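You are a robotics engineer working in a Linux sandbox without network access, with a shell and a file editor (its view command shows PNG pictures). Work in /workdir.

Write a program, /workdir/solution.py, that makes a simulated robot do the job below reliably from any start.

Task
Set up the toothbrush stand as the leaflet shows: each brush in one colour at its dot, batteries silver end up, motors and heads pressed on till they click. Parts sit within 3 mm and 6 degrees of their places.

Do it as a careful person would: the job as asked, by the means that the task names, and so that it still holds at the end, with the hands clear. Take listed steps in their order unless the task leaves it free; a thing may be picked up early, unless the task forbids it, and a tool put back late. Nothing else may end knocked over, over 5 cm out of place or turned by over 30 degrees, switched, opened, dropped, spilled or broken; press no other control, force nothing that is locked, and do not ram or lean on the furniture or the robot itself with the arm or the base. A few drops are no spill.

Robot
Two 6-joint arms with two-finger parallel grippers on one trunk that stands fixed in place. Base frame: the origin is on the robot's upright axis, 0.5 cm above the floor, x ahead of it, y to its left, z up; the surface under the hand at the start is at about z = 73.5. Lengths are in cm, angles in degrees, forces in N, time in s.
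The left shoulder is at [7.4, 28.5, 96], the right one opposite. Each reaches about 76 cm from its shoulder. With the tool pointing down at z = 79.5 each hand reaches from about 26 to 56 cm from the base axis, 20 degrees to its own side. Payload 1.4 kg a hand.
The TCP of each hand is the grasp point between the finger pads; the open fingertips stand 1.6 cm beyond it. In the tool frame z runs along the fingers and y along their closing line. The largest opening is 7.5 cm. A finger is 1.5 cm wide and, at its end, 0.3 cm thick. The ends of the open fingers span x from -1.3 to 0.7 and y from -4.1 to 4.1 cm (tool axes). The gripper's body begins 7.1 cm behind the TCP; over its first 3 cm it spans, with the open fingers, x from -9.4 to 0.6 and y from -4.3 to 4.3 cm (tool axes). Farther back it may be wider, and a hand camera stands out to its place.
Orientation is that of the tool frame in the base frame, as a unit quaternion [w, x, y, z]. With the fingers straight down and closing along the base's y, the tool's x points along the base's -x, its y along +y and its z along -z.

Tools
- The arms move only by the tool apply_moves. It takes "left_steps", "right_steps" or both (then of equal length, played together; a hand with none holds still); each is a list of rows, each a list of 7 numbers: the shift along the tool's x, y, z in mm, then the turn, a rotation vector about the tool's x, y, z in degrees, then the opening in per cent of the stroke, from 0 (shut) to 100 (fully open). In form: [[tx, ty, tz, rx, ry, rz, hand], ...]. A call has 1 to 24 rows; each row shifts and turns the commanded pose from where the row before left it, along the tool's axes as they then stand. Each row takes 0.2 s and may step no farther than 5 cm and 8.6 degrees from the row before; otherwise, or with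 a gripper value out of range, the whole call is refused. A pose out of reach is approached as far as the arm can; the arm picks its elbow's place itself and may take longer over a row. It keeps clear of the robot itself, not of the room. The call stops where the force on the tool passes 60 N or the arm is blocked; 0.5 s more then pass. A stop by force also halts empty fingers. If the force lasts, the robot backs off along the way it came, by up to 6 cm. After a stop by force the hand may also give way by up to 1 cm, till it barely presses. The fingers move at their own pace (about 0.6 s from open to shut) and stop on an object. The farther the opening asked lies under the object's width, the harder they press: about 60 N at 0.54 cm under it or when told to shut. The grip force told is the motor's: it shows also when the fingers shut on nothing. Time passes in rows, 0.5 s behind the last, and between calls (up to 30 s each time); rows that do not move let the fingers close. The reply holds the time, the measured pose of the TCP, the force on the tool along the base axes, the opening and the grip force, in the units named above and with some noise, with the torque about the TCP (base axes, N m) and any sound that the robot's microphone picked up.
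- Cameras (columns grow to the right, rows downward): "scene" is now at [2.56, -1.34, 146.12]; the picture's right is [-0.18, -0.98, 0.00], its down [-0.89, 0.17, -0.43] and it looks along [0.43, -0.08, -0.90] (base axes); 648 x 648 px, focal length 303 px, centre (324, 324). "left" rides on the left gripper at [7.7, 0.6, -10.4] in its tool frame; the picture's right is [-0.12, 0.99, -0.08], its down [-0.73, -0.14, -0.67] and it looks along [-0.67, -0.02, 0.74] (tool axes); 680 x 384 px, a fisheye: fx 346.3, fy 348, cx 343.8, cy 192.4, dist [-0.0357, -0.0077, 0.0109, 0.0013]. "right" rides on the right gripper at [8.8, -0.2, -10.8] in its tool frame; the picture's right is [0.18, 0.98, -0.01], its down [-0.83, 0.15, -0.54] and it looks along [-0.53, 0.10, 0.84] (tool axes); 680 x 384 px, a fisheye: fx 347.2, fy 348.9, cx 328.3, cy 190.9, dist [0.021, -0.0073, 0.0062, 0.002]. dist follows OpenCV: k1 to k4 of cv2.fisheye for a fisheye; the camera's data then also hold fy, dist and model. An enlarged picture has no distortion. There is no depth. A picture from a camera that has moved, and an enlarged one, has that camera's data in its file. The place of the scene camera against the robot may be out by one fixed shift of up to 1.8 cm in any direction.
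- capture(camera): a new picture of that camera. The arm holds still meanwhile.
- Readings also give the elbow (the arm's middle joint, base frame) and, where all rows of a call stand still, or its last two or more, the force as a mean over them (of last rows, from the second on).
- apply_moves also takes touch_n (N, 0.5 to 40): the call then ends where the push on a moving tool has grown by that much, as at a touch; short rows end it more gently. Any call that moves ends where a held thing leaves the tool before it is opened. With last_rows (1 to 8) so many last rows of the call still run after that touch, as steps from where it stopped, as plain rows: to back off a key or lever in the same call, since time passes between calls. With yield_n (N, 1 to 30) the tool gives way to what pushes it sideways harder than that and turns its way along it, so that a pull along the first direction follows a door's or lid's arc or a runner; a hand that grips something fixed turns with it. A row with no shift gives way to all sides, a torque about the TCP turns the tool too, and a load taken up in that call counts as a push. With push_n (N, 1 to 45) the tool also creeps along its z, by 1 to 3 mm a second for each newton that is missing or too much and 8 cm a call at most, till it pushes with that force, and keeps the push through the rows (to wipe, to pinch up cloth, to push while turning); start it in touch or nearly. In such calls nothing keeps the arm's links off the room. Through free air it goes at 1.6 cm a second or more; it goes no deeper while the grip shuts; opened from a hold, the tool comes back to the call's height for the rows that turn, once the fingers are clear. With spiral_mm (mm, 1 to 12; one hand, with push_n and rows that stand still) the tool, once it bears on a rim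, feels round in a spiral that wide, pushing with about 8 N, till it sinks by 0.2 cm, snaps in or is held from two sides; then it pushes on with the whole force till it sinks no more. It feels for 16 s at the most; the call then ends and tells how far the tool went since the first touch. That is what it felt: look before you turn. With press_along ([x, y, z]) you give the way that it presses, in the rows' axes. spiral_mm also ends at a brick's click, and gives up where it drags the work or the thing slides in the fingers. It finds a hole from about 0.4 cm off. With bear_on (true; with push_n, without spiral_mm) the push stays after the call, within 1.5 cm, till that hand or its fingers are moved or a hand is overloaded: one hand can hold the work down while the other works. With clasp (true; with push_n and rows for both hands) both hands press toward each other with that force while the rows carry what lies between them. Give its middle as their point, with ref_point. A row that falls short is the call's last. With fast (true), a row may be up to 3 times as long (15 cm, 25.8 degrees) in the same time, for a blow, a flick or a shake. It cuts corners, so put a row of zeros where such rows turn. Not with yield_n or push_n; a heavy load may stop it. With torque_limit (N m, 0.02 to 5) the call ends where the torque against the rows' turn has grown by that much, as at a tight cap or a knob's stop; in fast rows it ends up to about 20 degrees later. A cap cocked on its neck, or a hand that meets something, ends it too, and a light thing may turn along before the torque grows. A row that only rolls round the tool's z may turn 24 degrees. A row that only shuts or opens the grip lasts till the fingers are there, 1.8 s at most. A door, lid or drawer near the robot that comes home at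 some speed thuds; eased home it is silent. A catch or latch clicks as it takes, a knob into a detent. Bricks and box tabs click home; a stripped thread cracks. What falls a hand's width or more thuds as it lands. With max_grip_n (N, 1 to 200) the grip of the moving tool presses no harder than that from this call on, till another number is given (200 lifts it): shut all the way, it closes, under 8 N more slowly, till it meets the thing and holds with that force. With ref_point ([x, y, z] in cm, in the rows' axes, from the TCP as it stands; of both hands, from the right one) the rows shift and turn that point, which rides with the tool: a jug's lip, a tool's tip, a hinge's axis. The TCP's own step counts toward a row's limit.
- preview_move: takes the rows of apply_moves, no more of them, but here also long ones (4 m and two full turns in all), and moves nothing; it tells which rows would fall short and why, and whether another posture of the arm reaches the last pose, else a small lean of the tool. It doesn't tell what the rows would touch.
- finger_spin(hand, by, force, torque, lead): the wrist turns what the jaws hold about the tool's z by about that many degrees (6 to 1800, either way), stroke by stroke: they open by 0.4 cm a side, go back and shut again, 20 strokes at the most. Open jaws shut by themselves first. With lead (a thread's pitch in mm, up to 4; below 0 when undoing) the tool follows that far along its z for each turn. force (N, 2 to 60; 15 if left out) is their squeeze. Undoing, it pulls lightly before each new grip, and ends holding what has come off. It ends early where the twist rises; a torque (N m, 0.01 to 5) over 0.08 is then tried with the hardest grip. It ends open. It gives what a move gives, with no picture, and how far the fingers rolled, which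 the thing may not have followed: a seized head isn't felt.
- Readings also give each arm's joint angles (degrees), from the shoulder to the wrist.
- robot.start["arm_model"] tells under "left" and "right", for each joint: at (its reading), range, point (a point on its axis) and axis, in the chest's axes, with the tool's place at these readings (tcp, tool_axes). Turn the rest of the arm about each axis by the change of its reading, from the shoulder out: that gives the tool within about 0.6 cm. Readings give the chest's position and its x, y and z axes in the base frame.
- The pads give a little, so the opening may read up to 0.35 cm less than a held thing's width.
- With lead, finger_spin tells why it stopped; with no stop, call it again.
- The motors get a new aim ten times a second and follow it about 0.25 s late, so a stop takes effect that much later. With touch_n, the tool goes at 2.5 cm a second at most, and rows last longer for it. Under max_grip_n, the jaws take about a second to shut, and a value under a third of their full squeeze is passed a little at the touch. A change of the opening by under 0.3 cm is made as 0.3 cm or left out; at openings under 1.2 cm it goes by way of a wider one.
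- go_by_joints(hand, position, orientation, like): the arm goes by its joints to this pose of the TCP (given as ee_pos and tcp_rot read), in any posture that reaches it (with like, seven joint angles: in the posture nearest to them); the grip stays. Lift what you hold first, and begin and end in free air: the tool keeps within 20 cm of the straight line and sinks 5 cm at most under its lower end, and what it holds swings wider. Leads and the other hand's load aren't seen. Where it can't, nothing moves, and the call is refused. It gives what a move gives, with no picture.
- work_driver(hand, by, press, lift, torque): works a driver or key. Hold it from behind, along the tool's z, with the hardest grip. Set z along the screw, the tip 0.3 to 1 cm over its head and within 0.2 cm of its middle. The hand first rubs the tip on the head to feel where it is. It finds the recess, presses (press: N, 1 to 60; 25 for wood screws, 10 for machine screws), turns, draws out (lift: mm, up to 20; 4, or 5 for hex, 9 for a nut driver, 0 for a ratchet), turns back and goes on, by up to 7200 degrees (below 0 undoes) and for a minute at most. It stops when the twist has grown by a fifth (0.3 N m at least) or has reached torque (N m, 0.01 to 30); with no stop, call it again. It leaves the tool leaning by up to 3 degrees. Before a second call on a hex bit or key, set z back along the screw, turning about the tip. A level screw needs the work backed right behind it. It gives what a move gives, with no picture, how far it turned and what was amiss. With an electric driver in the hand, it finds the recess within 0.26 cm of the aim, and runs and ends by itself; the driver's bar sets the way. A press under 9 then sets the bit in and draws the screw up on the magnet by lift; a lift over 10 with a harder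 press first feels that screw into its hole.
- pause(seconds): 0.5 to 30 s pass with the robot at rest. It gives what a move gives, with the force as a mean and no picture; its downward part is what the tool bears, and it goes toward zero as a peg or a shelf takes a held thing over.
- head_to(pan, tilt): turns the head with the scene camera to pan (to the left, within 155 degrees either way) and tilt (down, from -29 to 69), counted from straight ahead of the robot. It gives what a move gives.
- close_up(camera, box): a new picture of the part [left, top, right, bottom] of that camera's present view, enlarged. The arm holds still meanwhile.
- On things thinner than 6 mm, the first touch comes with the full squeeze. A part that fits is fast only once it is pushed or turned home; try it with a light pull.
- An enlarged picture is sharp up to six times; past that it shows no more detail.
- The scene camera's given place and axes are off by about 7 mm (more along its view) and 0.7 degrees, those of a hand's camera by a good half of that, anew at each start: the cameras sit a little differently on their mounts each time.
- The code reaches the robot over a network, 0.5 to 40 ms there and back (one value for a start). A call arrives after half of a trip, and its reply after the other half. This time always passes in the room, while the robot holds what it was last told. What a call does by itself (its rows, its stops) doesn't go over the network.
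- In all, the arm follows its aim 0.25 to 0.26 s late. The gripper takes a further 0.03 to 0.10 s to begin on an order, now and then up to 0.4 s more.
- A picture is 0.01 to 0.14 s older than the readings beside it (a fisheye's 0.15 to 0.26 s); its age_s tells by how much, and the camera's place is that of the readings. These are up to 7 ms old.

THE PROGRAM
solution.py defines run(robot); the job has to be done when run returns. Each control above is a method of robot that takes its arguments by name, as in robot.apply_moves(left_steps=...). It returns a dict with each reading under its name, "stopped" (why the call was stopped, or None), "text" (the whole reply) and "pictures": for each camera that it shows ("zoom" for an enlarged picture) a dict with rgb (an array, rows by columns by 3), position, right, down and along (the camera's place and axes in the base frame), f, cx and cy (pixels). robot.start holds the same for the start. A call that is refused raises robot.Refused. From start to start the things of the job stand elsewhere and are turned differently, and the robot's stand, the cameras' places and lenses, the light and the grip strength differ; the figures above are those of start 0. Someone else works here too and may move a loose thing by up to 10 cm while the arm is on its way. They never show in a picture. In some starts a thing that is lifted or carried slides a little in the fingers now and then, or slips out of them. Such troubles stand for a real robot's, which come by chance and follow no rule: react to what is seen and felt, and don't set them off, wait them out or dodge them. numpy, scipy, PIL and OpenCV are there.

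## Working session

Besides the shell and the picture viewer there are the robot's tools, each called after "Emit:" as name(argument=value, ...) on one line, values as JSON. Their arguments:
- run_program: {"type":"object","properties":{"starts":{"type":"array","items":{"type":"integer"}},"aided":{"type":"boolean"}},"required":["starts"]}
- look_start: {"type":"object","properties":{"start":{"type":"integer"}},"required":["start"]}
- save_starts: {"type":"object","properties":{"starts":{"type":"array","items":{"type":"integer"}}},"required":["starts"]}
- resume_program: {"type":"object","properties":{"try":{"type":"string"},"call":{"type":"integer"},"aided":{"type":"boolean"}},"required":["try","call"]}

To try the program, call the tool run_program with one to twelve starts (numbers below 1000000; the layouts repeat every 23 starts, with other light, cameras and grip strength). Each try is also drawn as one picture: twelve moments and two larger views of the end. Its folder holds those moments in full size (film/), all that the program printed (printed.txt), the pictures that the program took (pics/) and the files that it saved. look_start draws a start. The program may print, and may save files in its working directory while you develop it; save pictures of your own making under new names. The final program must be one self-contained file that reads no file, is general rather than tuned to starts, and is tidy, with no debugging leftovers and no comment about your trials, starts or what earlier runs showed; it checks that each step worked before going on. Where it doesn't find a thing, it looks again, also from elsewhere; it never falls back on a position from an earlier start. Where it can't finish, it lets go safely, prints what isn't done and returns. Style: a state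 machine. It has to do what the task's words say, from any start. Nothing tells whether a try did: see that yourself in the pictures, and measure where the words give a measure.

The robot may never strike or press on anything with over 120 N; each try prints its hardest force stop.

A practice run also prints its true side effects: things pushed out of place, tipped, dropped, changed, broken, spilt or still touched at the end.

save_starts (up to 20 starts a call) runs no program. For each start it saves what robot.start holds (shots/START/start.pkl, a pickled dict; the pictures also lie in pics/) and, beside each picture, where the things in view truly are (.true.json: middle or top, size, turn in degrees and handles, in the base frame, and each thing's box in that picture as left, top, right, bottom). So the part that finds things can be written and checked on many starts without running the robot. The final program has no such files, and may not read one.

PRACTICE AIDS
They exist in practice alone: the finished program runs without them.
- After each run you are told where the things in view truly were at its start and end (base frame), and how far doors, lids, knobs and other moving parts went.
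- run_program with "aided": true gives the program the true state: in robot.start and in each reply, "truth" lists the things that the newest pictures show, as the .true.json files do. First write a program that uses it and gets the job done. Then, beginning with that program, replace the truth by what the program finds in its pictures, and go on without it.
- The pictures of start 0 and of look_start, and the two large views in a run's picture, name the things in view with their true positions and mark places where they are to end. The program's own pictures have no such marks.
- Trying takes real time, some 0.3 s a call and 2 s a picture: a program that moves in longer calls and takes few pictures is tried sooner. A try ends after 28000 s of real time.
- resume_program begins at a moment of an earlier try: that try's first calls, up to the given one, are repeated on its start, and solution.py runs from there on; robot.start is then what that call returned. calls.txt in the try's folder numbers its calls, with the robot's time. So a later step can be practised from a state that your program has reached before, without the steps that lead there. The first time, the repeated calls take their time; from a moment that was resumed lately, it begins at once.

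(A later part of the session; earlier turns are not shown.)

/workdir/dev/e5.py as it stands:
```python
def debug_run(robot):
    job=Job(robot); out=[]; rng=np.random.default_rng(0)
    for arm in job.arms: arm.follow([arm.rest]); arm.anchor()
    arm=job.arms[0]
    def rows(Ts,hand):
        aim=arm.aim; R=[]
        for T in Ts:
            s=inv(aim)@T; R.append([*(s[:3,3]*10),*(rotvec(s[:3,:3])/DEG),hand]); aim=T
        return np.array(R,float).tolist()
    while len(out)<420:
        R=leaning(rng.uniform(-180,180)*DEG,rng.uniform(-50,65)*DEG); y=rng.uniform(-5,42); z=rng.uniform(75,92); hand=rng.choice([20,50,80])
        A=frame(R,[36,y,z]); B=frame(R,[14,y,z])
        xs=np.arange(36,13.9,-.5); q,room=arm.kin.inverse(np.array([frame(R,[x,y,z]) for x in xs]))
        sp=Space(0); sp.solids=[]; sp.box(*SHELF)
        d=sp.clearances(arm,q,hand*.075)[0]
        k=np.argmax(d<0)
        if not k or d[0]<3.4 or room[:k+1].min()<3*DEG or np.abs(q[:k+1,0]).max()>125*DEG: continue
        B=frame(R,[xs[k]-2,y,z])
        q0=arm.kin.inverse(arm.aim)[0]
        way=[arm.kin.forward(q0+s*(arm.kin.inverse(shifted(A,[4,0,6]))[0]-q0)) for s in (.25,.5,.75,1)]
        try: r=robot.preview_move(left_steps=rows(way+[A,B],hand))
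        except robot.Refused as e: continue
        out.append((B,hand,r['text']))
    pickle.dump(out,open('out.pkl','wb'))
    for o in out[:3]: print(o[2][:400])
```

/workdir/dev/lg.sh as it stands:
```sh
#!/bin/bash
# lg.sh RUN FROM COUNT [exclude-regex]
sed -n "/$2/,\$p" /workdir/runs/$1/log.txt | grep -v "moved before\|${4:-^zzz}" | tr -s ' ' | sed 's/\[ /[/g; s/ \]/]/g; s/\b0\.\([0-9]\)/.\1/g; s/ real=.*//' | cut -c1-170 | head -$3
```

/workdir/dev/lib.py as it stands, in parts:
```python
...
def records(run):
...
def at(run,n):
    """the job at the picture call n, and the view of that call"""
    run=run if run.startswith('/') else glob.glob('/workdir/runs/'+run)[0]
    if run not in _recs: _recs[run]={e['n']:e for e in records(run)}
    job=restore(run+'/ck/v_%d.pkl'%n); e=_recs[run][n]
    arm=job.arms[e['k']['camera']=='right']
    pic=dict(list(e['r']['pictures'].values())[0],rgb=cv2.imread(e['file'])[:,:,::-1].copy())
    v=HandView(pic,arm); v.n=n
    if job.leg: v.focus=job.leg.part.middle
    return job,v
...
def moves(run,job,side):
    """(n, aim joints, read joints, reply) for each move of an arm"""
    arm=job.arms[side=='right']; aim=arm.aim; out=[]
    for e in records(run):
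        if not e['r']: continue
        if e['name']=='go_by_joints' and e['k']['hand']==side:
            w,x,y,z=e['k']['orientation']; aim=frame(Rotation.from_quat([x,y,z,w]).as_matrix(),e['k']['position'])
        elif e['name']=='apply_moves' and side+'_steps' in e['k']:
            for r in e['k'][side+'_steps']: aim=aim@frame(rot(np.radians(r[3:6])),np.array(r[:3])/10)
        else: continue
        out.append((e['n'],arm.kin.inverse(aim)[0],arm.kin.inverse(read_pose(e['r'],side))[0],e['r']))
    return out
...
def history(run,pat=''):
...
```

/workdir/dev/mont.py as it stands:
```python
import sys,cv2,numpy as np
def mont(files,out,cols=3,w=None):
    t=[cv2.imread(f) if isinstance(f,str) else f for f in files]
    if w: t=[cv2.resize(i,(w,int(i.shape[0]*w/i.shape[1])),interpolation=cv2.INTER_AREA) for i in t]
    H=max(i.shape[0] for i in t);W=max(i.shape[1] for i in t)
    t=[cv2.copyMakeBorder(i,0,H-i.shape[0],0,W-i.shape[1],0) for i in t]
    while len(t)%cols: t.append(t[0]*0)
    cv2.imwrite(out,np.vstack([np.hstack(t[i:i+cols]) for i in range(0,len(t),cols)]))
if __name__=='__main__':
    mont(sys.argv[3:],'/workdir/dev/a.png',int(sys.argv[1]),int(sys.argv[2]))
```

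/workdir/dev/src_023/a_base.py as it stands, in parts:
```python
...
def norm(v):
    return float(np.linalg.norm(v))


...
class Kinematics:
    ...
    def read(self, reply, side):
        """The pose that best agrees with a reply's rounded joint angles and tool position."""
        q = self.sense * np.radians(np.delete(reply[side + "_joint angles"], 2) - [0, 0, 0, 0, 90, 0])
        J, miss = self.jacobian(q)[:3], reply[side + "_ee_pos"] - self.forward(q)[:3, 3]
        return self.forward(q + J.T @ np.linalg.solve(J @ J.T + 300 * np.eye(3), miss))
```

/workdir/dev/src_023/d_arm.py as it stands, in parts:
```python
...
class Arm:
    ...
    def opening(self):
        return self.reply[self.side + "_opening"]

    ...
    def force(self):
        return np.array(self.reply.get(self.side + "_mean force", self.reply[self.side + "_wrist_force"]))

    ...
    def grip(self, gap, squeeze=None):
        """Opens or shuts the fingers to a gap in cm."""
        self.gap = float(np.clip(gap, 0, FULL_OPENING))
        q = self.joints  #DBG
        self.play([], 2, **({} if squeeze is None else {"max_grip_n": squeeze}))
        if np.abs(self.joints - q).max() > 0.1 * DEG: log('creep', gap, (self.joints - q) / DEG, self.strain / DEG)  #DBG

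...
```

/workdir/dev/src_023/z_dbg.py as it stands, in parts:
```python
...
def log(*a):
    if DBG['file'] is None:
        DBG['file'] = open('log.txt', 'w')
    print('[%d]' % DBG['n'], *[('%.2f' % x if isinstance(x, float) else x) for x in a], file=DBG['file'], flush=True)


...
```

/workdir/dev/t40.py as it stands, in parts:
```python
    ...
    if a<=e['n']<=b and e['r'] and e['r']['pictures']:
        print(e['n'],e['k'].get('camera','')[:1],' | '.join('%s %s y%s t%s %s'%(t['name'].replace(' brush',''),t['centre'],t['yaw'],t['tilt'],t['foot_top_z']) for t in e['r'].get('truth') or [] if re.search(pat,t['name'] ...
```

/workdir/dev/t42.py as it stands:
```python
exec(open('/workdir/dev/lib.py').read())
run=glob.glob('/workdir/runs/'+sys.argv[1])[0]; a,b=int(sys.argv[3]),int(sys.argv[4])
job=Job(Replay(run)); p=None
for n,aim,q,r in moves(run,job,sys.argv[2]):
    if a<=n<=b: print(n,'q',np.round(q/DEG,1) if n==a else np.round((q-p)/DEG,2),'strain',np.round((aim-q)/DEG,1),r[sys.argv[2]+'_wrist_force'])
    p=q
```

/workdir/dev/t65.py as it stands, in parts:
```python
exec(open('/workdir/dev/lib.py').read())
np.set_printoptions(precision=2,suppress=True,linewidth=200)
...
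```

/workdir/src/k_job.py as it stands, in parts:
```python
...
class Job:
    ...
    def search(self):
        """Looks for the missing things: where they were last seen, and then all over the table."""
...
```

View /workdir/dev/a.png

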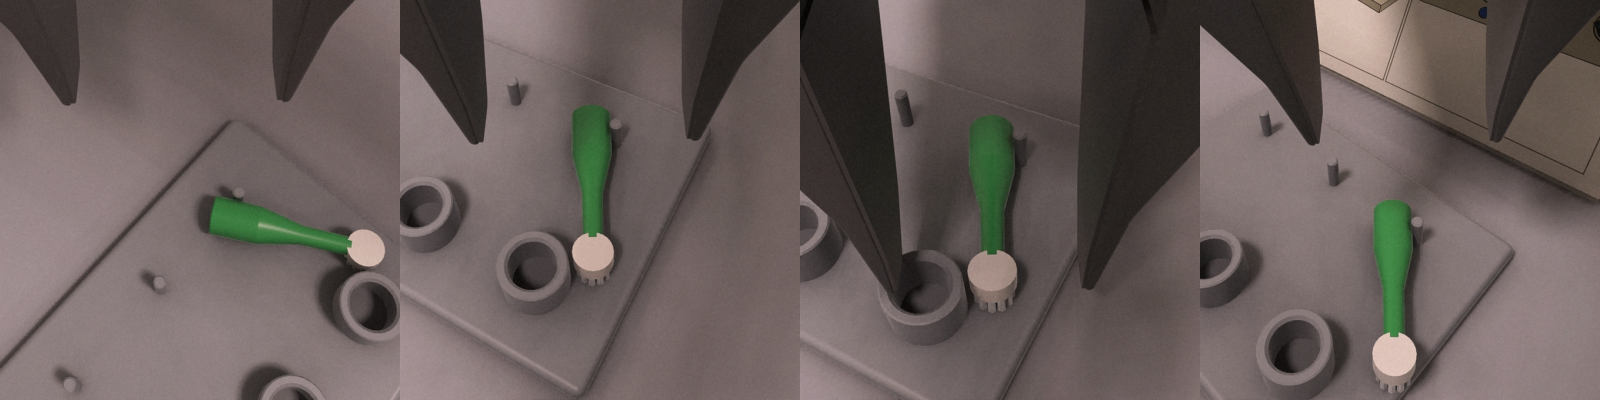

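```bash
cd /workdir && cat > dev/t66.py <<'E'
exec(open('/workdir/dev/lib.py').read())
run,a,b,pat=sys.argv[1],int(sys.argv[2]),int(sys.argv[3]),sys.argv[4]
for e in records(glob.glob('/workdir/runs/'+run)[0]):
    if a<=e['n']<=b and e['r']:
        s='left' if 'left_steps' in e['k'] else 'right'
        r=e['r']
        print(e['n'],e['name'][:5],r.get(s+'_ee_pos'),r.get(s+'_opening'),r.get(s+'_wrist_force'),' | '.join('%s %s y%s t%s'%(t['name'].replace(' brush',''),t['centre'],t['yaw'],t['tilt']) for t in e['r'].get('truth') or [] if re.search(pat,t['name']) and 'centre' in t))
E
python3 dev/t66.py 028_start101 649 656 'red.*head|green.*head|holder' | cut -c1-250; sed -n '/^HEAD/,/^TUBE/p' src/c_parts.py; sed -n '/^class Kind/,/^HANDLE/p' src/c_parts.py
```

```text
649 apply [37.32, -43.07, 80.37] 4.38 [0.0, -1.1, 2.4] red head [38.1, -43.0, 77.4] y-122.0 t0 | green head [35.6, -45.8, 77.4] y-115.0 t0 | spares holder [35.0, -41.1, 74.7] y-132.0 t0
650 apply [37.6, -43.3, 80.43] 4.38 [-1.5, 0.2, -0.4] red head [38.1, -43.0, 77.4] y-122.0 t0 | green head [35.6, -45.8, 77.4] y-115.0 t0 | spares holder [35.0, -41.1, 74.7] y-132.0 t0
651 apply [37.31, -43.19, 79.8] 4.38 [-2.8, 1.4, 1.9] red head [38.1, -43.0, 77.4] y-122.0 t0 | green head [35.6, -45.8, 77.4] y-115.0 t0 | spares holder [35.0, -41.1, 74.7] y-132.0 t0
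652 close None None None red head [38.1, -43.0, 77.4] y-122.0 t0 | green head [35.6, -45.8, 77.4] y-115.0 t0 | spares holder [35.0, -41.1, 74.7] y-132.0 t0
653 apply [37.2, -43.18, 79.62] 1.79 [-4.3, 1.4, 1.3] red head [38.0, -42.9, 77.4] y-122.0 t2 | green head [35.6, -45.8, 77.4] y-115.0 t0 | spares holder [35.0, -41.1, 74.7] y-132.0 t0
654 apply [37.78, -43.36, 79.83] 1.22 [-3.0, 0.3, 1.3] red head [38.3, -42.9, 77.6] y-126.0 t6 | green head [31.9, -44.7, 75.1] y-104.0 t87 | spares holder [34.6, -41.0, 74.7] y-133.0 t0
655 apply [37.94, -43.42, 82.69] 1.18 [0.2, -0.8, -4.1] red head [38.4, -43.0, 80.4] y-126.0 t6 | green head [31.9, -44.7, 75.1] y-104.0 t87 | spares holder [34.6, -41.0, 74.7] y-133.0 t0
656 apply [30.74, 3.8, 96.44] 1.18 [-4.3, -6.6, -3.6] red head [31.0, 3.9, 93.7] y-105.0 t6 | green head [31.9, -44.7, 75.1] y-104.0 t87
HEAD = Kind("head", head_shapes, ((0, 2.6, 0.72), (2.6, 5.0, 0.5), (5.0, 6.36, 0.85)), 2.0,
            ((5.7, 1.31, 0, (0, 180)), (5.7, 1.31, 0.5, (90, 270)), (1.4, 1.43, 4, None)), 60, 13.4, 1.6,
            period=360, tight=1.2)
TUBE = Kind("tube", tube_shapes, ((0, 2.1, 1.5), (2.1, 7.0, 1.95), (7.0, 11.6, 2.3)), 6.8,
class Kind:
    """One sort of part, at the size that goes with a 30 cm stand; heights count from its foot."""
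    name: str
    shapes: object
    tiers: tuple        # (from, to, radius) of the cylinders that enclose it
    patch: float        # the height of the middle of its own colour
    grips: tuple        # where it may be held: (height, width, cost, bearings of the hand or None for any)
    squeeze: float
    seat: float         # the height of its foot over the stand's underside, once it is home
    entry: float        # how far it travels from the mouth of its place until it is home
    period: int = 0     # the turn after which it looks the same again, or 0 if it is round
    drop: float = 0.0   # how far short of home the fingers have to let it go
    tight: float = 0.0  # how far short of home it stays until it is pressed and clicks
    pressing: tuple = ()    # where it is better held for that, if it has to be taken anew

    @property
    def length(self):
        return self.tiers[-1][1]

    @property
    def radius(self):
        return self.tiers[0][2]


HANDLE = Kind("handle", handle_shapes, ((0, 6.2, 1.35), (6.2, 7.2, 1.07)), 3.5,
```

```bash
cd /workdir && cat > dev/t67.py <<'E'
exec(open('/workdir/dev/lib.py').read())
np.set_printoptions(precision=2,suppress=True,linewidth=200)
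for run in sorted(glob.glob('/workdir/runs/'+sys.argv[1])):
    try: R=[e for e in records(run) if e['r']]
    except Exception: continue
    out=[]
    for i,e in enumerate(R):
        if e['name']=='apply_moves' and 'max_grip_n' in e['k']:
            s='left' if 'left_steps' in e['k'] else 'right'
            p=R[i-1]
            if s+'_ee_pos' not in p['r']: continue
            tr=lambda x:{t['name']:t for t in x['r'].get('truth') or [] if 'centre' in t}
            a,b=tr(p),tr(e); pos=np.array(e['r'][s+'_ee_pos'])
            hs=[n for n in a if n.endswith('head') and n in b and norm(np.array(a[n]['centre'])-pos)<4.5 and a[n]['tilt']<20]
            if not hs: continue
            n=min(hs,key=lambda n:norm(np.array(a[n]['centre'])-pos))
            h='spares holder'
            out.append('%d:t%d>%d j%.2f h%s'%(e['n'],a[n]['tilt'],b[n]['tilt'],norm(pos-p['r'][s+'_ee_pos']),'%.1f'%norm(np.subtract(a[h]['centre'],b[h]['centre'])) if h in a and h in b else '-'))
    print(run[-12:],'  '.join(out)[:170])
E
python3 dev/t67.py '02[2348]*'
```

```text
/022_start12 
/022_start13 702:t0>2 j0.28 h0.0  766:t0>2 j0.02 h0.0  822:t0>1 j0.01 h0.0  992:t0>0 j0.01 h0.0
/022_start14 523:t0>0 j0.05 h0.0  547:t0>1 j0.00 h0.0  606:t0>0 j0.03 h0.0  629:t0>1 j0.03 h0.0
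/022_start15 611:t0>0 j0.02 h0.0  712:t0>1 j0.00 h0.0  760:t0>3 j0.03 h0.0
/022_start16 679:t0>2 j0.01 h0.0  718:t0>3 j0.39 h0.0  765:t0>0 j0.04 h0.0
/022_start17 652:t0>0 j0.00 h0.0  705:t0>1 j0.02 h0.0  775:t0>0 j0.00 h0.0
/022_start18 611:t0>1 j0.02 h0.0  655:t0>3 j0.29 h0.0  706:t0>1 j0.06 h0.0
/022_start19 
/022_start20 570:t0>3 j0.21 h0.0  620:t0>5 j0.28 h0.1  672:t0>4 j0.30 h0.0
/022_start22 657:t0>3 j0.14 h0.0  709:t0>1 j0.03 h0.0  771:t0>1 j0.02 h0.0  793:t0>1 j0.05 h0.0
/023_start10 504:t0>4 j0.31 h0.1  531:t0>6 j0.01 h0.0  583:t0>5 j0.31 h0.2  636:t0>4 j0.20 h0.3
/023_start11 599:t0>4 j0.12 h0.0  665:t0>3 j0.08 h0.0  730:t0>1 j0.01 h0.0
/023_start12 604:t2>1 j0.64 h0.0  656:t0>0 j0.00 h0.0  738:t0>4 j0.05 h-  801:t0>1 j0.00 h0.0
s/023_start2 632:t0>0 j0.07 h0.0  685:t0>3 j0.08 h0.0  751:t0>2 j0.05 h0.0
/023_start21 
s/023_start3 619:t0>1 j0.00 h0.0  642:t0>3 j0.02 h0.0  717:t0>1 j0.00 h0.0  746:t0>2 j0.03 h-  810:t0>0 j0.00 h0.0  834:t0>1 j0.05 h0.0
s/023_start4 182:t0>0 j0.00 h0.0  593:t0>4 j0.17 h0.0  648:t0>3 j0.28 h0.0  708:t0>0 j0.01 h0.0
s/023_start7 612:t0>4 j0.34 h0.0  662:t0>3 j0.04 h0.0  722:t0>6 j0.37 h0.0
s/024_start2 593:t0>1 j0.02 h0.0  647:t0>5 j0.01 h0.0  699:t4>6 j0.15 h0.0
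/024_start21 611:t0>5 j0.58 h0.0  655:t0>1 j0.07 h0.0  712:t0>2 j0.05 h0.0
/024_start23 534:t0>5 j0.43 h0.0  577:t0>2 j0.30 h0.0  616:t0>4 j0.28 h0.0
/024_start24 600:t0>1 j0.06 h0.0  651:t0>2 j0.01 h0.0  715:t0>1 j0.04 h0.0
/024_start28 659:t0>0 j0.02 h0.0  691:t0>0 j0.03 h0.0  737:t0>1 j0.01 h0.0  787:t0>1 j0.01 h0.0
/024_start38 639:t0>1 j0.01 h0.0  704:t0>0 j0.04 h0.0  765:t0>1 j0.00 h0.0  941:t0>0 j0.02 h-  959:t0>1 j0.13 h-
/024_start40 751:t0>1 j0.02 h0.0  807:t0>0 j0.01 h0.0  855:t0>1 j0.14 h0.0
/024_start42 491:t0>2 j0.22 h0.0  541:t0>0 j0.03 h0.0  591:t0>0 j0.02 h0.0
028_start100 621:t0>3 j0.30 h0.0  683:t0>2 j0.01 h0.0  744:t2>6 j0.23 h0.0  906:t0>5 j0.09 h0.0
028_start101 602:t0>2 j0.06 h0.0  654:t2>6 j0.64 h0.4
028_start102 
028_start103 748:t0>2 j0.02 h0.0  829:t0>4 j0.28 h-  888:t0>3 j0.12 h0.0  939:t0>1 j0.03 h0.0
028_start104 632:t0>5 j0.40 h0.0  1066:t0>1 j0.00 h0.0  1090:t0>6 j0.20 h0.0  1138:t0>2 j0.01 h0.0
028_start105 723:t0>1 j0.03 h0.0  948:t0>0 j0.00 h0.0  1036:t0>2 j0.05 h0.0
028_start106 617:t0>1 j0.01 h0.0  669:t0>0 j0.05 h0.0  693:t0>0 j0.02 h0.0
028_start107 706:t0>2 j0.01 h0.0  783:t0>1 j0.00 h0.0  819:t0>2 j0.01 h0.0  998:t0>1 j0.01 h0.0
```

```bash
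cd /workdir && dev/lg.sh 028_start105 '^\[724\]' 400 'poise \|dipped' | grep -v "^.... *== \(RECOVER\|CHOOSE\)" | cut -c1-110 | sed -n '1,14p;40,75p'; python3 - <<'E'
import glob,re,collections
import numpy as np
D=collections.defaultdict(list)
for f in glob.glob('/workdir/runs/02[2348]*/log.txt'):
    kind=None
    for l in open(f):
        m=re.search(r'== GRASP (?:\w+ )?(\w+) t=',l)
        if m: kind=m.group(1)
        m=re.search(r'closed (\S+) (\S+)',l)
        if m: D[kind].append(float(m.group(1))-float(m.group(2)))
for k,v in D.items(): print(k,len(v),np.round(np.sort(v)[[0,1,2,len(v)//2,-4,-3,-2,-1]],2))
E
```

```text
[724] == CARRY blue head t=1118
[726] stand right 371 439 [-.23 -.2 -.28 .01 -.47 -.17] 
[728] stand left 269 282 [.94 .18 .18 .08 -.24 -.18] 
[728] watch 2 1.00 .97 24.00
[729] stand right 408 447 [-.01 .13 .04 -.26 .07 -.31] 
[729] base [.07 .02 -.07] 207 226
[730] stand left 259 267 [.07 -0. .02 .05 -.01 -.13] 
[730] base [0. -0. 0.] 130 135
[730] held blue head [.96] [-.1 -.13 .21 1. .78 -.74]
[730] == ALIGN blue head t=1128
[740] stand right 444 468 [.04 .07 .13 .25 0. .32] 
[740] base [-.01 -.01 .02] 231 244
[741] stand left 397 407 [-.02 -.09 .06 .1 -.19 .05] 
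[741] base [0. -.02 0.] 197 205
[777] held blue head [.94] [.02 -.01 -.04 .12 .36 0.]
[777] poised [.02 .17] .01 tilt [-2.09 .37]
[777] == INSERT blue head t=1167
[782] stand right 146 331 [.07 -.11 .12 -.06 -.24 -.1] 
[782] stand right 174 356 [.22 -1.29 -.35 -.15 -.74 4.91] wide
[782] stand right 225 366 [.67 -2.71 -.71 2.05 -.69 9.43] wide
[782] base [-.12 -.05 .14] 154 243
[782] TROUBLE the stand has been moved
[782] == RECOVER blue head t=1173
[785] == CHOOSE blue head t=1178
[785] leg blue head right cost 6.08 g 34.51 .70 skew .00 0 [43.78 9.31 86.36]
[785] == CARRY blue head t=1178
[787] stand right 132 285 [0. -.06 .12 -.62 .72 .37] 
[787] stand right 136 316 [-.31 .56 .08 -.46 .09 -2.65] wide
[787] stand right 181 404 [-.82 .26 -.02 .03 .45 -2.06] wide
[787] stand right 117 367 [.19 -4.87 .99 -1.1 2.9 -2.87] wide
[787] stand right 44 185 [-.26 4.58 .3 -1.3 -1.83 -.95] wide
[789] stand left 248 679 [1.9 -.19 -.47 -.33 .43 -5.86] 
[789] stand left 248 673 [2.17 .15 -.56 -.63 .73 -5.98] wide
[789] stand left 248 672 [2.17 .17 -.55 -.64 .69 -5.97] wide
[789] stand left 164 664 [0. -6.31 -.27 -1.37 -.12 -3.09] wide
[789] stand left 150 632 [-.98 5.57 -.13 -.74 -.59 -.46] wide
[789] watch 1 1.00 .97 24.00
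[790] stand right 166 315 [0. -.01 .01 -.07 .01 .08] 
[790] stand right 169 315 [.03 -.05 .04 -.03 .14 .17] wide
[790] stand right 169 315 [.09 0. .12 -.05 .44 -.02] wide
[790] base [.04 .01 -.05] 139 153
[790] held blue head [.94] [.12 -.09 -.18 .69 2.2 -.68]
[790] == ALIGN blue head t=1184
[800] stand right 145 533 [.18 -.1 -.12 .22 -.2 -.14] 
[800] stand right 234 668 [1.01 .22 .05 2.1 4.3 -3.57] wide
[800] stand right 234 575 [.73 -.36 -.52 3.16 2.04 -1.95] wide
[800] base [.05 -.13 -.02] 73 251
[800] held blue head [.95] [.01 -.01 -.02 -.01 .17 -.16]
[800] poised [-.15 -.08] -.69 tilt [1.6 .12]
[809] stand right 158 538 [.17 -.18 -.23 .11 -.07 -.13] 
handle 104 [-0.15 -0.15 -0.14 -0.1  -0.06 -0.06 -0.05 -0.04]
battery 101 [-0.15 -0.14 -0.14 -0.11 -0.09 -0.08 -0.08 -0.06]
motor 233 [-0.13 -0.13 -0.13 -0.09 -0.07 -0.06 -0.06 -0.05]
head 138 [-0.18 -0.14 -0.14 -0.09 -0.01  0.    0.38  0.4 ]
tube 38 [-0.54 -0.42 -0.4  -0.25 -0.14 -0.12 -0.12 -0.06]
beaker 26 [-0.13 -0.12 -0.12 -0.08 -0.03 -0.02 -0.01  0.02]
```

```bash
cd /workdir && python3 - <<'E'
exec(open('/workdir/dev/lib.py').read())
history('028_start105','stand')
E
python3 dev/t66.py 028_start105 731 783 'blue.*head|stand' | cut -c1-170 | awk 'NR%2==0 || NR>44'; dev/lg.sh 028_start105 '^\[730\]' 60 'stand\|base\|held' | cut -c1-100 | head -22
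```

```text
0 toothbrush stand [45.5, 4.6, 75.2] -80.0 0 [73.1, 77.2]
732 apply [44.54, 9.91, 95.14] 1.15 [3.2, 4.4, 2.1] toothbrush stand [45.5, 4.6, 75.2] y-80.0 t0 | blue head [45.0, 9.1, 91.0] y-80.0 t1
734 apply [44.5, 9.95, 95.1] 1.15 [1.8, 2.5, 0.3] toothbrush stand [45.5, 4.6, 75.2] y-80.0 t0 | blue head [44.9, 9.1, 91.0] y-80.0 t1
736 apply [44.63, 9.89, 95.07] 1.15 [2.6, 2.8, 2.9] toothbrush stand [45.5, 4.6, 75.2] y-80.0 t0 | blue head [44.9, 9.1, 91.0] y-80.0 t1
738 apply [44.67, 9.87, 95.05] 1.15 [-2.1, -1.4, 0.7] toothbrush stand [45.5, 4.6, 75.2] y-80.0 t0 | blue head [44.9, 9.2, 91.0] y-80.0 t1
740 close None None None toothbrush stand [45.5, 4.6, 75.2] y-80.0 t0 | blue head [44.9, 9.2, 91.0] y-80.0 t1
742 apply [44.69, 9.8, 95.07] 1.15 [-3.7, -3.7, -1.4] toothbrush stand [45.5, 4.6, 75.2] y-80.0 t0 | blue head [45.0, 9.1, 91.0] y-80.0 t1
744 apply [44.6, 9.83, 95.07] 1.15 [-1.5, -1.8, 0.2] toothbrush stand [45.5, 4.6, 75.2] y-80.0 t0 | blue head [44.9, 9.1, 91.0] y-80.0 t1
746 close None None None toothbrush stand [45.5, 4.6, 75.2] y-80.0 t0 | blue head [44.9, 9.0, 91.0] y-80.0 t0
748 apply [44.64, 9.72, 95.08] 1.15 [-0.6, 0.8, 1.8] toothbrush stand [45.5, 4.6, 75.2] y-80.0 t0 | blue head [45.0, 8.9, 91.0] y-80.0 t0
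750 apply [44.59, 9.78, 95.08] 1.15 [0.6, 0.0, 1.1] toothbrush stand [45.5, 4.6, 75.2] y-80.0 t0 | blue head [45.0, 8.9, 91.0] y-80.0 t0
752 apply [44.68, 9.72, 95.08] 1.15 [3.1, 3.8, 3.0] toothbrush stand [45.5, 4.6, 75.2] y-80.0 t0 | blue head [45.1, 8.9, 91.0] y-80.0 t0
754 apply [44.65, 9.9, 95.08] 1.15 [3.2, 2.2, 2.7] toothbrush stand [45.5, 4.6, 75.2] y-80.0 t0 | blue head [45.1, 9.1, 91.0] y-80.0 t0
756 close None None None toothbrush stand [45.5, 4.6, 75.2] y-80.0 t0 | blue head [45.1, 9.0, 91.0] y-80.0 t0
758 apply [44.88, 9.83, 95.11] 1.15 [4.6, 6.7, 4.5] toothbrush stand [45.5, 4.6, 75.2] y-80.0 t0 | blue head [45.2, 9.1, 91.0] y-80.0 t1
760 apply [44.96, 9.78, 95.07] 1.15 [-2.2, 0.0, 0.9] toothbrush stand [45.5, 4.6, 75.2] y-80.0 t0 | blue head [45.3, 9.1, 91.0] y-80.0 t1
762 apply [44.9, 9.81, 95.07] 1.15 [-1.6, -2.3, -0.7] toothbrush stand [45.5, 4.6, 75.2] y-80.0 t0 | blue head [45.3, 9.0, 91.0] y-80.0 t1
764 apply [44.87, 9.74, 95.05] 1.15 [-1.9, -1.1, 1.8] toothbrush stand [45.5, 4.6, 75.2] y-80.0 t0 | blue head [45.3, 9.0, 91.0] y-80.0 t1
766 close None None None toothbrush stand [45.5, 4.6, 75.2] y-80.0 t0 | blue head [45.3, 9.0, 91.0] y-80.0 t1
768 apply [44.9, 9.71, 95.11] 1.15 [3.0, 3.5, 3.4] toothbrush stand [45.5, 4.6, 75.2] y-80.0 t0 | blue head [45.3, 8.9, 91.0] y-80.0 t1
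770 apply [44.98, 9.64, 95.08] 1.15 [0.9, 2.3, 2.3] toothbrush stand [45.5, 4.6, 75.2] y-80.0 t0 | blue head [45.3, 8.9, 91.0] y-80.0 t1
772 apply [44.92, 9.72, 95.09] 1.15 [-3.1, -2.9, -0.6] toothbrush stand [45.5, 4.6, 75.2] y-80.0 t0 | blue head [45.3, 9.0, 91.0] y-80.0 t1
774 apply [44.93, 9.73, 95.1] 1.15 [-0.1, 1.6, 2.1] toothbrush stand [45.5, 4.6, 75.2] y-80.0 t0 | blue head [45.3, 9.0, 91.0] y-80.0 t1
775 apply [44.94, 9.71, 95.09] 1.15 [-2.1, -1.0, 0.3] toothbrush stand [45.5, 4.6, 75.2] y-80.0 t0 | blue head [45.3, 9.0, 91.0] y-80.0 t1
776 close None None None toothbrush stand [45.5, 4.6, 75.2] y-80.0 t0 | blue head [45.3, 9.0, 91.0] y-80.0 t1
777 close None None None toothbrush stand [45.5, 4.6, 75.2] y-80.0 t0 | blue head [45.3, 9.0, 91.0] y-80.0 t1
778 apply [44.97, 9.73, 94.95] 1.15 [-5.1, -6.4, -0.3] toothbrush stand [45.5, 4.6, 75.2] y-80.0 t0 | blue head [45.3, 9.0, 91.0] y-80.0 t1
779 apply [45.0, 9.79, 94.96] 1.15 [-3.6, -3.9, 2.3] toothbrush stand [45.5, 4.6, 75.2] y-80.0 t0 | blue head [45.3, 9.1, 91.0] y-80.0 t1
780 apply [45.17, 10.03, 94.95] 1.15 [-2.5, -2.8, 4.9] toothbrush stand [45.5, 4.6, 75.2] y-80.0 t0 | blue head [45.6, 9.4, 91.0] y-80.0 t1
781 apply [45.38, 10.26, 94.89] 1.15 [-6.6, -7.2, 4.7] toothbrush stand [45.5, 4.6, 75.2] y-80.0 t0 | blue head [45.7, 9.5, 91.0] y-80.0 t0
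782 close None None None toothbrush stand [45.5, 4.6, 75.2] y-80.0 t0 | blue head [45.7, 9.5, 91.0] y-80.0 t0
783 apply [45.41, 10.3, 94.89] 1.15 [-6.0, -7.0, 4.4] toothbrush stand [45.5, 4.6, 75.2] y-80.0 t0 | blue head [45.8, 9.6, 91.0] y-80.0 t0
[730] == ALIGN blue head t=1128
[739] poise 7 [3, 4] [.15 .02] -.26 fold 39.71
[741] poised [.02 .2] -.02 tilt [.14 -1.1]
[745] poise 4 [3, 4] [.02 .03] -.01 fold 39.63
[747] poised [.02 .15] -.00 tilt [-.03 -.7]
[755] poise 7 [3, 4] [-.02 .32] -.00 fold 39.78
[757] poised [.03 .17] -.02 tilt [-.79 -.17]
[765] poise 7 [3, 4] [.23 .17] -.00 fold 39.94
[767] poised [.02 .16] .03 tilt [-2.3 .16]
[775] poise 7 [3, 4] [.1 .1] .03 fold 39.94
[777] poised [.02 .17] .01 tilt [-2.09 .37]
[777] == INSERT blue head t=1167
[778] dipped [.05 .2 .7] 1.90
[779] dipped [.1 .28 .7] 2.68
[780] dipped [.32 .57 .68] 3.28
[781] dipped [.56 .83 .62] 3.57
[782] == RECOVER blue head t=1173
[785] == CHOOSE blue head t=1178
[785] leg blue head right cost 6.08 g 34.51 .70 skew .00 0 [43.78 9.31 86.36]
[785] == CARRY blue head t=1178
[789] watch 1 1.00 .97 24.00
[790] == ALIGN blue head t=1184
```

```bash
cd /workdir && dev/lg.sh 028_start102 '^\[461\] leg' 400 'stand\|base\|held\|poise ' | grep -v "== \(RECOVER\|CHOOSE\)" | cut -c1-120 | head -52; python3 dev/t66.py 028_start102 480 620 'red.*(motor|handle)' | cut -c1-170 | awk 'NR%8==0'
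```

```text
[461] leg red motor left cost 1.84 g 10.00 .70 skew .00 1 [39.15 9.2 80.54]
[461] == APPROACH red motor t=695
[465] loose red motor .83 .95 [-.66 -.15 -.03 .08 .05 1.37]
[465] == GRASP red motor t=703
[469] dipped [.13 .09 .06] 1.65
[470] loose red motor .86 .98 [-.01 .16 0. .14 -.05 -.93]
[470] grasp miss [.14 .06 .03] gap 5.75
[471] creep 3.15 [-.11 .3 .01 .02 -.1 -.1] [-.03 1.35 -.35 .13 .07 -.02]
[472] creep 0 [.11 -.01 -0. 0. .1 .1] [-.14 1.36 -.35 .12 -.03 -.12]
[472] closed 2.44 2.55 57.20
[473] == CARRY red motor t=714
[477] watch 2 .88 .38 32.00
[479] == ALIGN red motor t=722
[484] poised [-.05 -.11] .67 tilt [-.68 .53]
[487] poised [.05 .04] .67 tilt [-.93 .08]
[487] == INSERT red motor t=729
[488] dipped [.02 .05 .6] 2.31
[489] dipped [.03 .08 .59] 3.22
[490] dipped [.01 .06 .5] 3.77
[491] dipped [-.01 -.03 .47] 3.95
[493] seen at [.05 .02 .01] False
[494] dipped [.18 -.1 -.14] -1.56
[494] == ALIGN red motor t=738
[505] poised [-.17 -.13] .30 tilt [-.38 .77]
[510] poised [.02 .08] .29 tilt [-.87 .2]
[515] poised [-.08 -.14] .29 tilt [-.59 .78]
[521] poised [.09 .14] .29 tilt [-1.04 -.02]
[525] poised [-.06 -.09] .29 tilt [-.63 .67]
[525] == INSERT red motor t=762
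[526] dipped [-.1 -.13 .71] 2.31
[527] dipped [-.11 -.15 .68] 3.23
[528] dipped [-.09 -.18 .65] 3.67
[529] dipped [-.06 -.21 .62] 4.19
[531] seen at [-.04 -.09 .04] False
[532] dipped [.08 -.03 -.36] -2.00
[533] dipped [.32 -.13 .29] -1.59
[533] == CARRY red motor t=773
[534] INJECT drop red motor [39.35 9.15 85.61]
[535] creep 3.44 [-.04 -.2 -.4 .4 -.02 .01] [.01 -1.43 -.94 .55 .06 -.06]
[536] TROUBLE injected drop
[540] == SEARCH red motor t=782
[544] creep 7.50 [-.01 .19 .02 .32 0. -.1] [.52 1.24 .67 .31 1.05 -.61]
[553] creep 7.50 [-.1 -.08 -.07 .02 -.1 .1] [.26 1.33 -.78 -1. .73 -1.2]
[610] leg green motor left cost 1.87 g 10.00 .70 skew .00 2 [39.66 3.83 80.54]
[610] == APPROACH green motor t=911
[615] loose green motor .89 .92 [-.01 .04 .11 .38 .07 -1.5]
[615] == GRASP green motor t=923
[618] dipped [.11 -.02 .12] 1.50
[619] loose green motor .87 .94 [-.06 -.06 .17 .11 .05 .64]
[619] grasp miss [.17 .01 -.07] gap 5.75
[621] creep 0 [-.05 .01 .01 0. -.08 -.11] [-.01 1.49 -.02 -.18 .01 .08]
[621] closed 2.44 2.55 57.30
487 close None None None red handle [39.5, 9.0, 78.0] y-169.0 t0 | red motor [39.7, 8.9, 85.5] y144.0 t1
495 apply [39.23, 8.58, 84.78] 2.44 [4.6, -3.1, -1.2] red handle [39.5, 9.0, 78.0] y-169.0 t0 | red motor [39.5, 8.9, 85.1] y143.0 t1
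503 apply [39.2, 8.48, 84.72] 2.44 [-0.5, -0.1, -0.4] red handle [39.5, 9.0, 78.0] y-169.0 t0 | red motor [39.4, 8.8, 85.1] y143.0 t1
511 apply [39.36, 8.62, 84.7] 2.44 [2.4, -1.1, -0.3] red handle [39.5, 9.0, 78.0] y-169.0 t0 | red motor [39.6, 8.9, 85.1] y143.0 t1
519 apply [39.42, 8.71, 84.7] 2.44 [0.0, 0.8, -0.5] red handle [39.5, 9.0, 78.0] y-169.0 t0 | red motor [39.6, 9.0, 85.1] y144.0 t1
527 apply [39.2, 8.58, 84.27] 2.44 [-1.9, 1.3, 7.6] red handle [39.5, 9.0, 78.0] y-169.0 t0 | red motor [39.5, 8.9, 84.8] y143.0 t0
535 apply [39.61, 8.5, 88.7] 3.43 [0.3, -0.4, -2.9] red handle [39.6, 9.0, 78.0] y-169.0 t0 | red motor [39.5, 9.0, 84.0] y142.0 t0
543 apply [39.47, 6.0, 90.03] 1.85 [0.7, -0.7, 1.7] red handle [39.5, 9.0, 78.0] y-169.0 t0 | red motor [39.5, 8.9, 84.0] y142.0 t0
551 go_by [26.05, -31.53, 96.99] 4.52 [2.9, 0.9, 1.9] red handle [39.5, 9.0, 78.0] y-169.0 t0 | red motor [39.5, 8.9, 84.0] y142.0 t0
559 captu None None None red handle [39.5, 9.0, 78.0] y-169.0 t0 | red motor [39.5, 8.9, 84.0] y142.0 t0
567 captu None None None red handle [39.5, 9.0, 78.0] y-169.0 t0 | red motor [39.5, 8.9, 84.0] y142.0 t0
575 captu None None None red handle [39.5, 9.0, 78.0] y-169.0 t0 | red motor [39.5, 8.9, 84.0] y142.0 t0
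583 apply [13.94, -18.67, 95.44] 7.49 [3.4, 0.3, 2.1] red handle [39.5, 9.0, 78.0] y-169.0 t0 | red motor [39.5, 8.9, 84.0] y142.0 t0
591 apply [43.09, 40.15, 94.14] 7.49 [-5.2, -3.3, -2.2] red handle [39.5, 9.0, 78.0] y-169.0 t0 | red motor [39.5, 8.9, 84.0] y142.0 t0
599 captu None None None red handle [39.5, 9.0, 78.0] y-169.0 t0 | red motor [39.5, 8.9, 84.0] y142.0 t0
607 captu None None None red handle [39.5, 9.0, 78.0] y-169.0 t0 | red motor [39.5, 8.9, 84.0] y142.0 t0
615 close None None None red handle [39.5, 9.0, 78.0] y-169.0 t0 | red motor [39.5, 8.9, 84.0] y142.0 t0
```

```bash
cd /workdir; dev/lg.sh 028_start104 '^\[647\] leg' 200 'stand\|base\|poise \|creep\|dipped\|==' | cut -c1-130 | head -30; python3 dev/t40.py 028_start104 640 770 'blue.*head' | cut -c1-100 | awk 'NR%2==0'; sed -n '/^MOTOR/,/^HEAD/p' src/c_parts.py; grep -n "def lying" -A12 src/*.py | cut -d- -f3- ; grep -n "def resting" -A10 src/*.py | cut -d- -f3-
```

```text
[647] leg blue head left cost 11.89 g -45.00 1.35 skew .00 None [44. 40. 73.28]
[650] loose blue head .77 .90 [-.08 -.08 .38 28.11 -83.71 2.27]
[650] leg blue head left cost 23.36 g -75.00 1.35 skew .00 None [36.97 -11.69 73.98]
[652] loose blue head .78 .92 [.08 .17 .04 .05 .44 .24]
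[659] loose blue head .78 .86 [-.03 .19 -.07 .41 -1.67 .2]
[659] grasp miss [.23 .03 .07] gap 3.28
[661] closed 1.22 1.28 52.10
[665] watch 2 1.00 .81 24.00
[667] held blue head [.68 .79] [-.12 -.11 .08 -.12 .55 1.7]
[669] set down [-.07 -.35 -.03 -.62 -.41 -.18]
[674] loose blue head .80 .91 [.11 -0. .21 -4.81 -1.95 -.24]
[674] leg blue head right cost 23.30 g 95.00 1.35 skew .00 None [36. -19.95 73.98]
[678] loose blue head .84 .93 [.2 .16 .08 -1.91 -.82 .35]
[684] loose blue head .83 .93 [-.06 .13 -.01 .38 .11 -1.62]
[684] grasp miss [-.12 -.03 .07] gap 2.08
[686] closed 1.19 1.28 51.90
[690] watch 2 .00 .10 54.00
[692] held blue head [.94] [-.02 .11 -.01 .34 -.46 .72]
[694] set down [-.27 -.38 .01 -.91 -.1 .05]
[699] loose blue head .84 .95 [.04 .04 .14 -6.71 2.17 -.08]
[699] leg blue head right cost 25.26 g 95.00 1.10 skew .00 None [36. -19.95 73.98]
[703] loose blue head .82 .94 [-.02 -.16 .08 -.03 -1.53 -.08]
[708] loose blue head .76 .94 [.03 .02 .04 .25 .15 -.11]
[708] grasp miss [-.09 -.04 .03] gap 3.79
[710] closed 1.30 1.39 51.70
[714] watch 2 .00 .14 54.00
[716] held blue head [.91] [-.11 .03 -0. -1.22 -.47 1.14]
[718] set down [-.18 -.23 .05 -.23 .17 -.51]
[723] loose blue head .85 .93 [-.03 .3 -.08 -4.09 -.92 -.28]
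[723] leg blue head right cost 25.67 g 95.00 1.35 skew .00 None [36. -19.95 73.98]
647 l blue head [46.9, 15.0, 73.8] y20.0 t95 [72.6, 74.9]
652 l blue head [46.9, 15.0, 73.8] y20.0 t95 [72.6, 74.9]
665 r blue head [35.1, -9.6, 76.9] y27.0 t90 [76.0, 77.8]
667 r blue head [35.1, -9.6, 76.9] y27.0 t90 [76.0, 77.8]
678 r blue head [35.3, -9.5, 73.8] y29.0 t95 [72.6, 74.9]
690 l blue head [35.3, -17.4, 76.4] y-1.0 t89 [75.4, 77.3]
692 l blue head [35.3, -17.4, 76.4] y-1.0 t89 [75.4, 77.3]
703 r blue head [35.4, -17.6, 73.8] y-1.0 t95 [72.6, 74.9]
714 l blue head [35.4, -17.1, 76.7] y-1.0 t89 [75.8, 77.6]
716 l blue head [35.4, -17.1, 76.7] y-1.0 t89 [75.8, 77.6]
727 r blue head [35.4, -17.1, 73.8] y0.0 t95 [72.7, 74.9]
737 l blue head [35.4, -17.0, 77.1] y-2.0 t91 [76.2, 78.0]
739 l blue head [35.4, -17.0, 77.1] y-2.0 t91 [76.2, 78.0]
750 r blue head [35.5, -17.1, 73.8] y0.0 t95 [72.6, 74.9]
760 l blue head [35.4, -17.1, 77.0] y0.0 t91 [76.1, 77.9]
762 l blue head [35.4, -17.1, 77.0] y0.0 t91 [76.1, 77.9]
MOTOR = Kind("motor", motor_shapes, ((0, 4.6, 1.35), (4.6, 5.6, 1.15), (5.6, 7.2, 0.3)), 2.7,
             ((2.6, 2.7, 0, None),), 60, 7.79, 1.01, tight=0.2, pressing=((6.35, 0.48, 0, None),))
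HEAD = Kind("head", head_shapes, ((0, 2.6, 0.72), (2.6, 5.0, 0.5), (5.0, 6.36, 0.85)), 2.0,
src/g_find.py:27:def lying(part, middle, course, roll=0.0):
    """The pose of a part on its side, with its top pointing along course."""
    R = about(2, course) @ about(1, 90 * DEG) @ about(2, roll + (90 * DEG if part.kind is TUBE else 0))
    return frame(R, middle - part.scale * part.kind.patch * R[:, 2])


def slid(part, eye, ray, level=60):
    """The part's pose with its middle brought onto a line of sight; a rise counts level times as much as a level shift."""
    steep = ray * [1, 1, level]
    return shifted(part.pose, eye + ray * ((part.middle - eye) @ steep) / (ray @ steep) - part.middle)


class Patch:
src/g_find.py:73:def resting(part, sideways, upward=0.1):
    """The leeway of a part that rests on a level top."""
    return leeway([sideways, sideways, upward], [0.3, 0.3, 15]) if part.upright else leeway([sideways, sideways, upward], [2, 2, 10])


@dataclass(eq=False)
class Glimpse:
    """One reading of a patch of colour in a view."""
    merit: float
    part: Part
    view: View
```

```bash
cd /workdir && dev/lg.sh 028_start100 '^\[1027\] leg' 24 'stand\|base\|poise \|creep\|dipped\|==' | cut -c1-150; python3 dev/t42.py 028_start100 right 1040 1050 | cut -c1-170; echo; dev/lg.sh 028_start103 '^\[94\] leg' 30 'base\|poise \|creep\|held\|stand r\|==' | cut -c1-130
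```

```text
[1027] leg beaker right cost 4.88 g 70.00 .70 skew .00 3 [37.31 9.13 75.88]
[1032] loose beaker .29 .68 [-.36 -.03 .12 .01 -.25 .83]
[1032] TROUBLE the beaker isn't where it was
[1041] census beaker .44 [73.24 -30.74 78.43] True True
[1041] leg beaker right cost 6.22 g 70.00 .70 skew .00 3 [37.31 9.13 75.88]
[1042] astray [-.05 -6.68 26.39 -22.9 .82 1.55] [-0. 0. -0. -0. 0. -0.] [-2.8 1. .4]
[1042] TROUBLE the arm fell short
[1044] astray [.05 1.74 -11.46 9.39 .08 .1] [-0. 0. 0. 0. 0. -0.] [-1.39 .5 1.22]
[1044] TROUBLE the arm fell short
[1046] astray [-.02 5.64 -11.48 7.75 .01 -0.] [-0. 0. 0. -0. 0. -0.] [-1.34 .16 .67]
[1046] TROUBLE the arm fell short
[1048] astray [-.06 5.7 -11.48 3.65 0. -0.] [-0. -0. -0. -0. 0. -0.] [-5.54 1.48 -3.81]
[1048] TROUBLE the arm fell short
[1050] astray [.04 5.5 -11.47 7.34 -.01 -.1] [-0. 0. -0. -0. 0. -0.] [-2.24 .65 .46]
[1050] TROUBLE the arm fell short
[1052] astray [.01 5.64 -11.48 6.94 0. -0.] [-0. 0. -0. -0. 0. -0.] [-2.02 .71 .18]
[1052] TROUBLE the arm fell short
[1054] astray [0. 5.59 -11.47 6.51 0. -0.] [-0. 0. -0. -0. 0. -0.] [-2.27 .54 .28]
[1054] TROUBLE the arm fell short
[1056] astray [.01 5.58 -11.46 7.05 .01 -.2] [-0. 0. 0. -0. 0. -0.] [-1.56 .44 .69]
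[1056] TROUBLE the arm fell short
[1058] astray [-.04 5.58 -11.45 6.61 -.01 -.2] [-0. 0. 0. -0. 0. -0.] [-1.6 .37 .68]
[1058] TROUBLE the arm fell short
[1060] astray [-.04 3.54 -9.35 5.19 -.1 -.8] [0. 0. 0. 0. -0. 0.] [5.69 -1.18 3.3]
1040 q [ 7.3 60.2 35.8 77.6 16.7 63.6] strain [ 0.4 -2.1  0.7  0.2  0.9  0.8] [11.2, 1.3, 1.1]
1042 q [-15.52   2.58  -7.61 -51.85 -49.97 -83.01] strain [ -0.1  -6.5  25.9 -22.6   0.8   1.4] [-2.8, 1.0, 0.4]
1043 q [-0.02  0.65 -0.9   0.22 -0.14 -0.19] strain [ -0.   -7.1  26.8 -22.8   0.9   1.6] [-2.4, 1.2, 0.0]
1044 q [-0.01  1.53 -0.11  0.12  0.14 -0.08] strain [ -0.  -10.7  26.4 -19.2   0.7   1.7] [-1.5, 0.0, 1.4]
1045 q [0. 0. 0. 0. 0. 0.] strain [ -0.  -10.7  26.4 -19.2   0.7   1.7] [-1.2, 0.9, 2.1]
1046 q [ 0.01  0.05 -0.17  0.31 -0.05  0.  ] strain [ -0.1  -9.6  24.2 -16.3   0.7   1.7] [-2.1, 1.2, 0.4]
1047 q [0. 0. 0. 0. 0. 0.] strain [ -0.1  -9.6  24.2 -16.3   0.7   1.7] [-1.8, 0.3, -0.1]
1048 q [ 0.05 -0.14  0.14  4.15 -0.04  0.04] strain [ -0.1  -8.3  21.7 -17.1   0.7   1.7] [-6.0, 1.6, -4.2]
1049 q [0. 0. 0. 0. 0. 0.] strain [ -0.1  -8.3  21.7 -17.1   0.7   1.7] [-5.7, 1.5, -3.1]
1050 q [-0.03  0.28 -0.39  0.88  0.06  0.05] strain [ -0.1  -7.4  19.4 -14.5   0.6   1.7] [-1.9, 0.1, 0.7]

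[94] leg red handle left cost 1.23 g 20.00 .70 skew .00 1 [41.65 -8.35 76.35]
[98] loose red handle .91 .96 [.01 -.02 .04 -.15 .02 .16]
[101] dipped [-.04 .04 -.16] .75
[102] loose red handle .92 .92 [.01 -.06 .05 .11 -.02 -.28]
[102] grasp miss [-.18 -.04 -.16] gap 5.71
[104] closed 2.42 2.51 25.80
[107] stand left 660 999 [.06 .07 -.33 -.65 -.27 -.06] 
[107] stand left 664 1000 [.06 .07 -.34 -.66 -.28 -.05] wide
[107] stand left 660 999 [.06 .07 -.33 -.66 -.28 -.05] wide
[107] stand left 490 1118 [5.09 -1.98 -.3 -.01 -.19 .12] wide
[107] stand left 342 900 [-5.03 1.96 -.65 -1.46 -.75 .24] wide
[109] watch 2 .75 .72 32.00
[110] stand left 1024 1494 [.02 -.06 -.03 .15 -.11 -.03] 
[117] stand left 919 1608 [-.06 -.01 -.06 -.53 .26 .1] 
[117] stand left 1009 1611 [-.02 .08 .18 -.02 .44 -.4] wide
[117] stand left 1015 1611 [-.02 .07 .18 -.01 .45 -.4] wide
[118] poised [-.15 -.06] 1.09 tilt [.21 1.14]
[122] stand left 1029 1619 [-.09 -.07 .03 .03 .05 -.03] 
[123] poised [-.06 -.03] 1.09 tilt [-.02 1.04]
[124] dipped [-.16 .01 .37] 1.58
[125] dipped [-.14 .05 -.24] 1.27
[126] stand left 1258 1634 [.03 .01 .28 -.04 -.21 .09] 
[127] seen at [-.05 -.02 -.66] True
[128] astray [-.23 1.06 2.73 -2.56 -1.1 -.07] [.08 3.57 2.82 7.59 -.28 -.05] [3.12 -3.76 8.42]
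[128] TROUBLE the arm fell short
[130] astray [.1 5.74 -11.29 15.57 .25 .01] [-0. -0. -0. -0. 0. -0.] [.55 .32 -3.35]
[130] TROUBLE the arm fell short
[133] leg red handle left cost 1.71 g 19.41 .70 skew .00 1 [41.65 -8.35 76.35]
[135] stand left 297 863 [.18 .74 -.07 1.02 .59 1.14] 
[135] stand left 356 881 [-.69 .81 .03 2.06 1.29 1.03] wide
```

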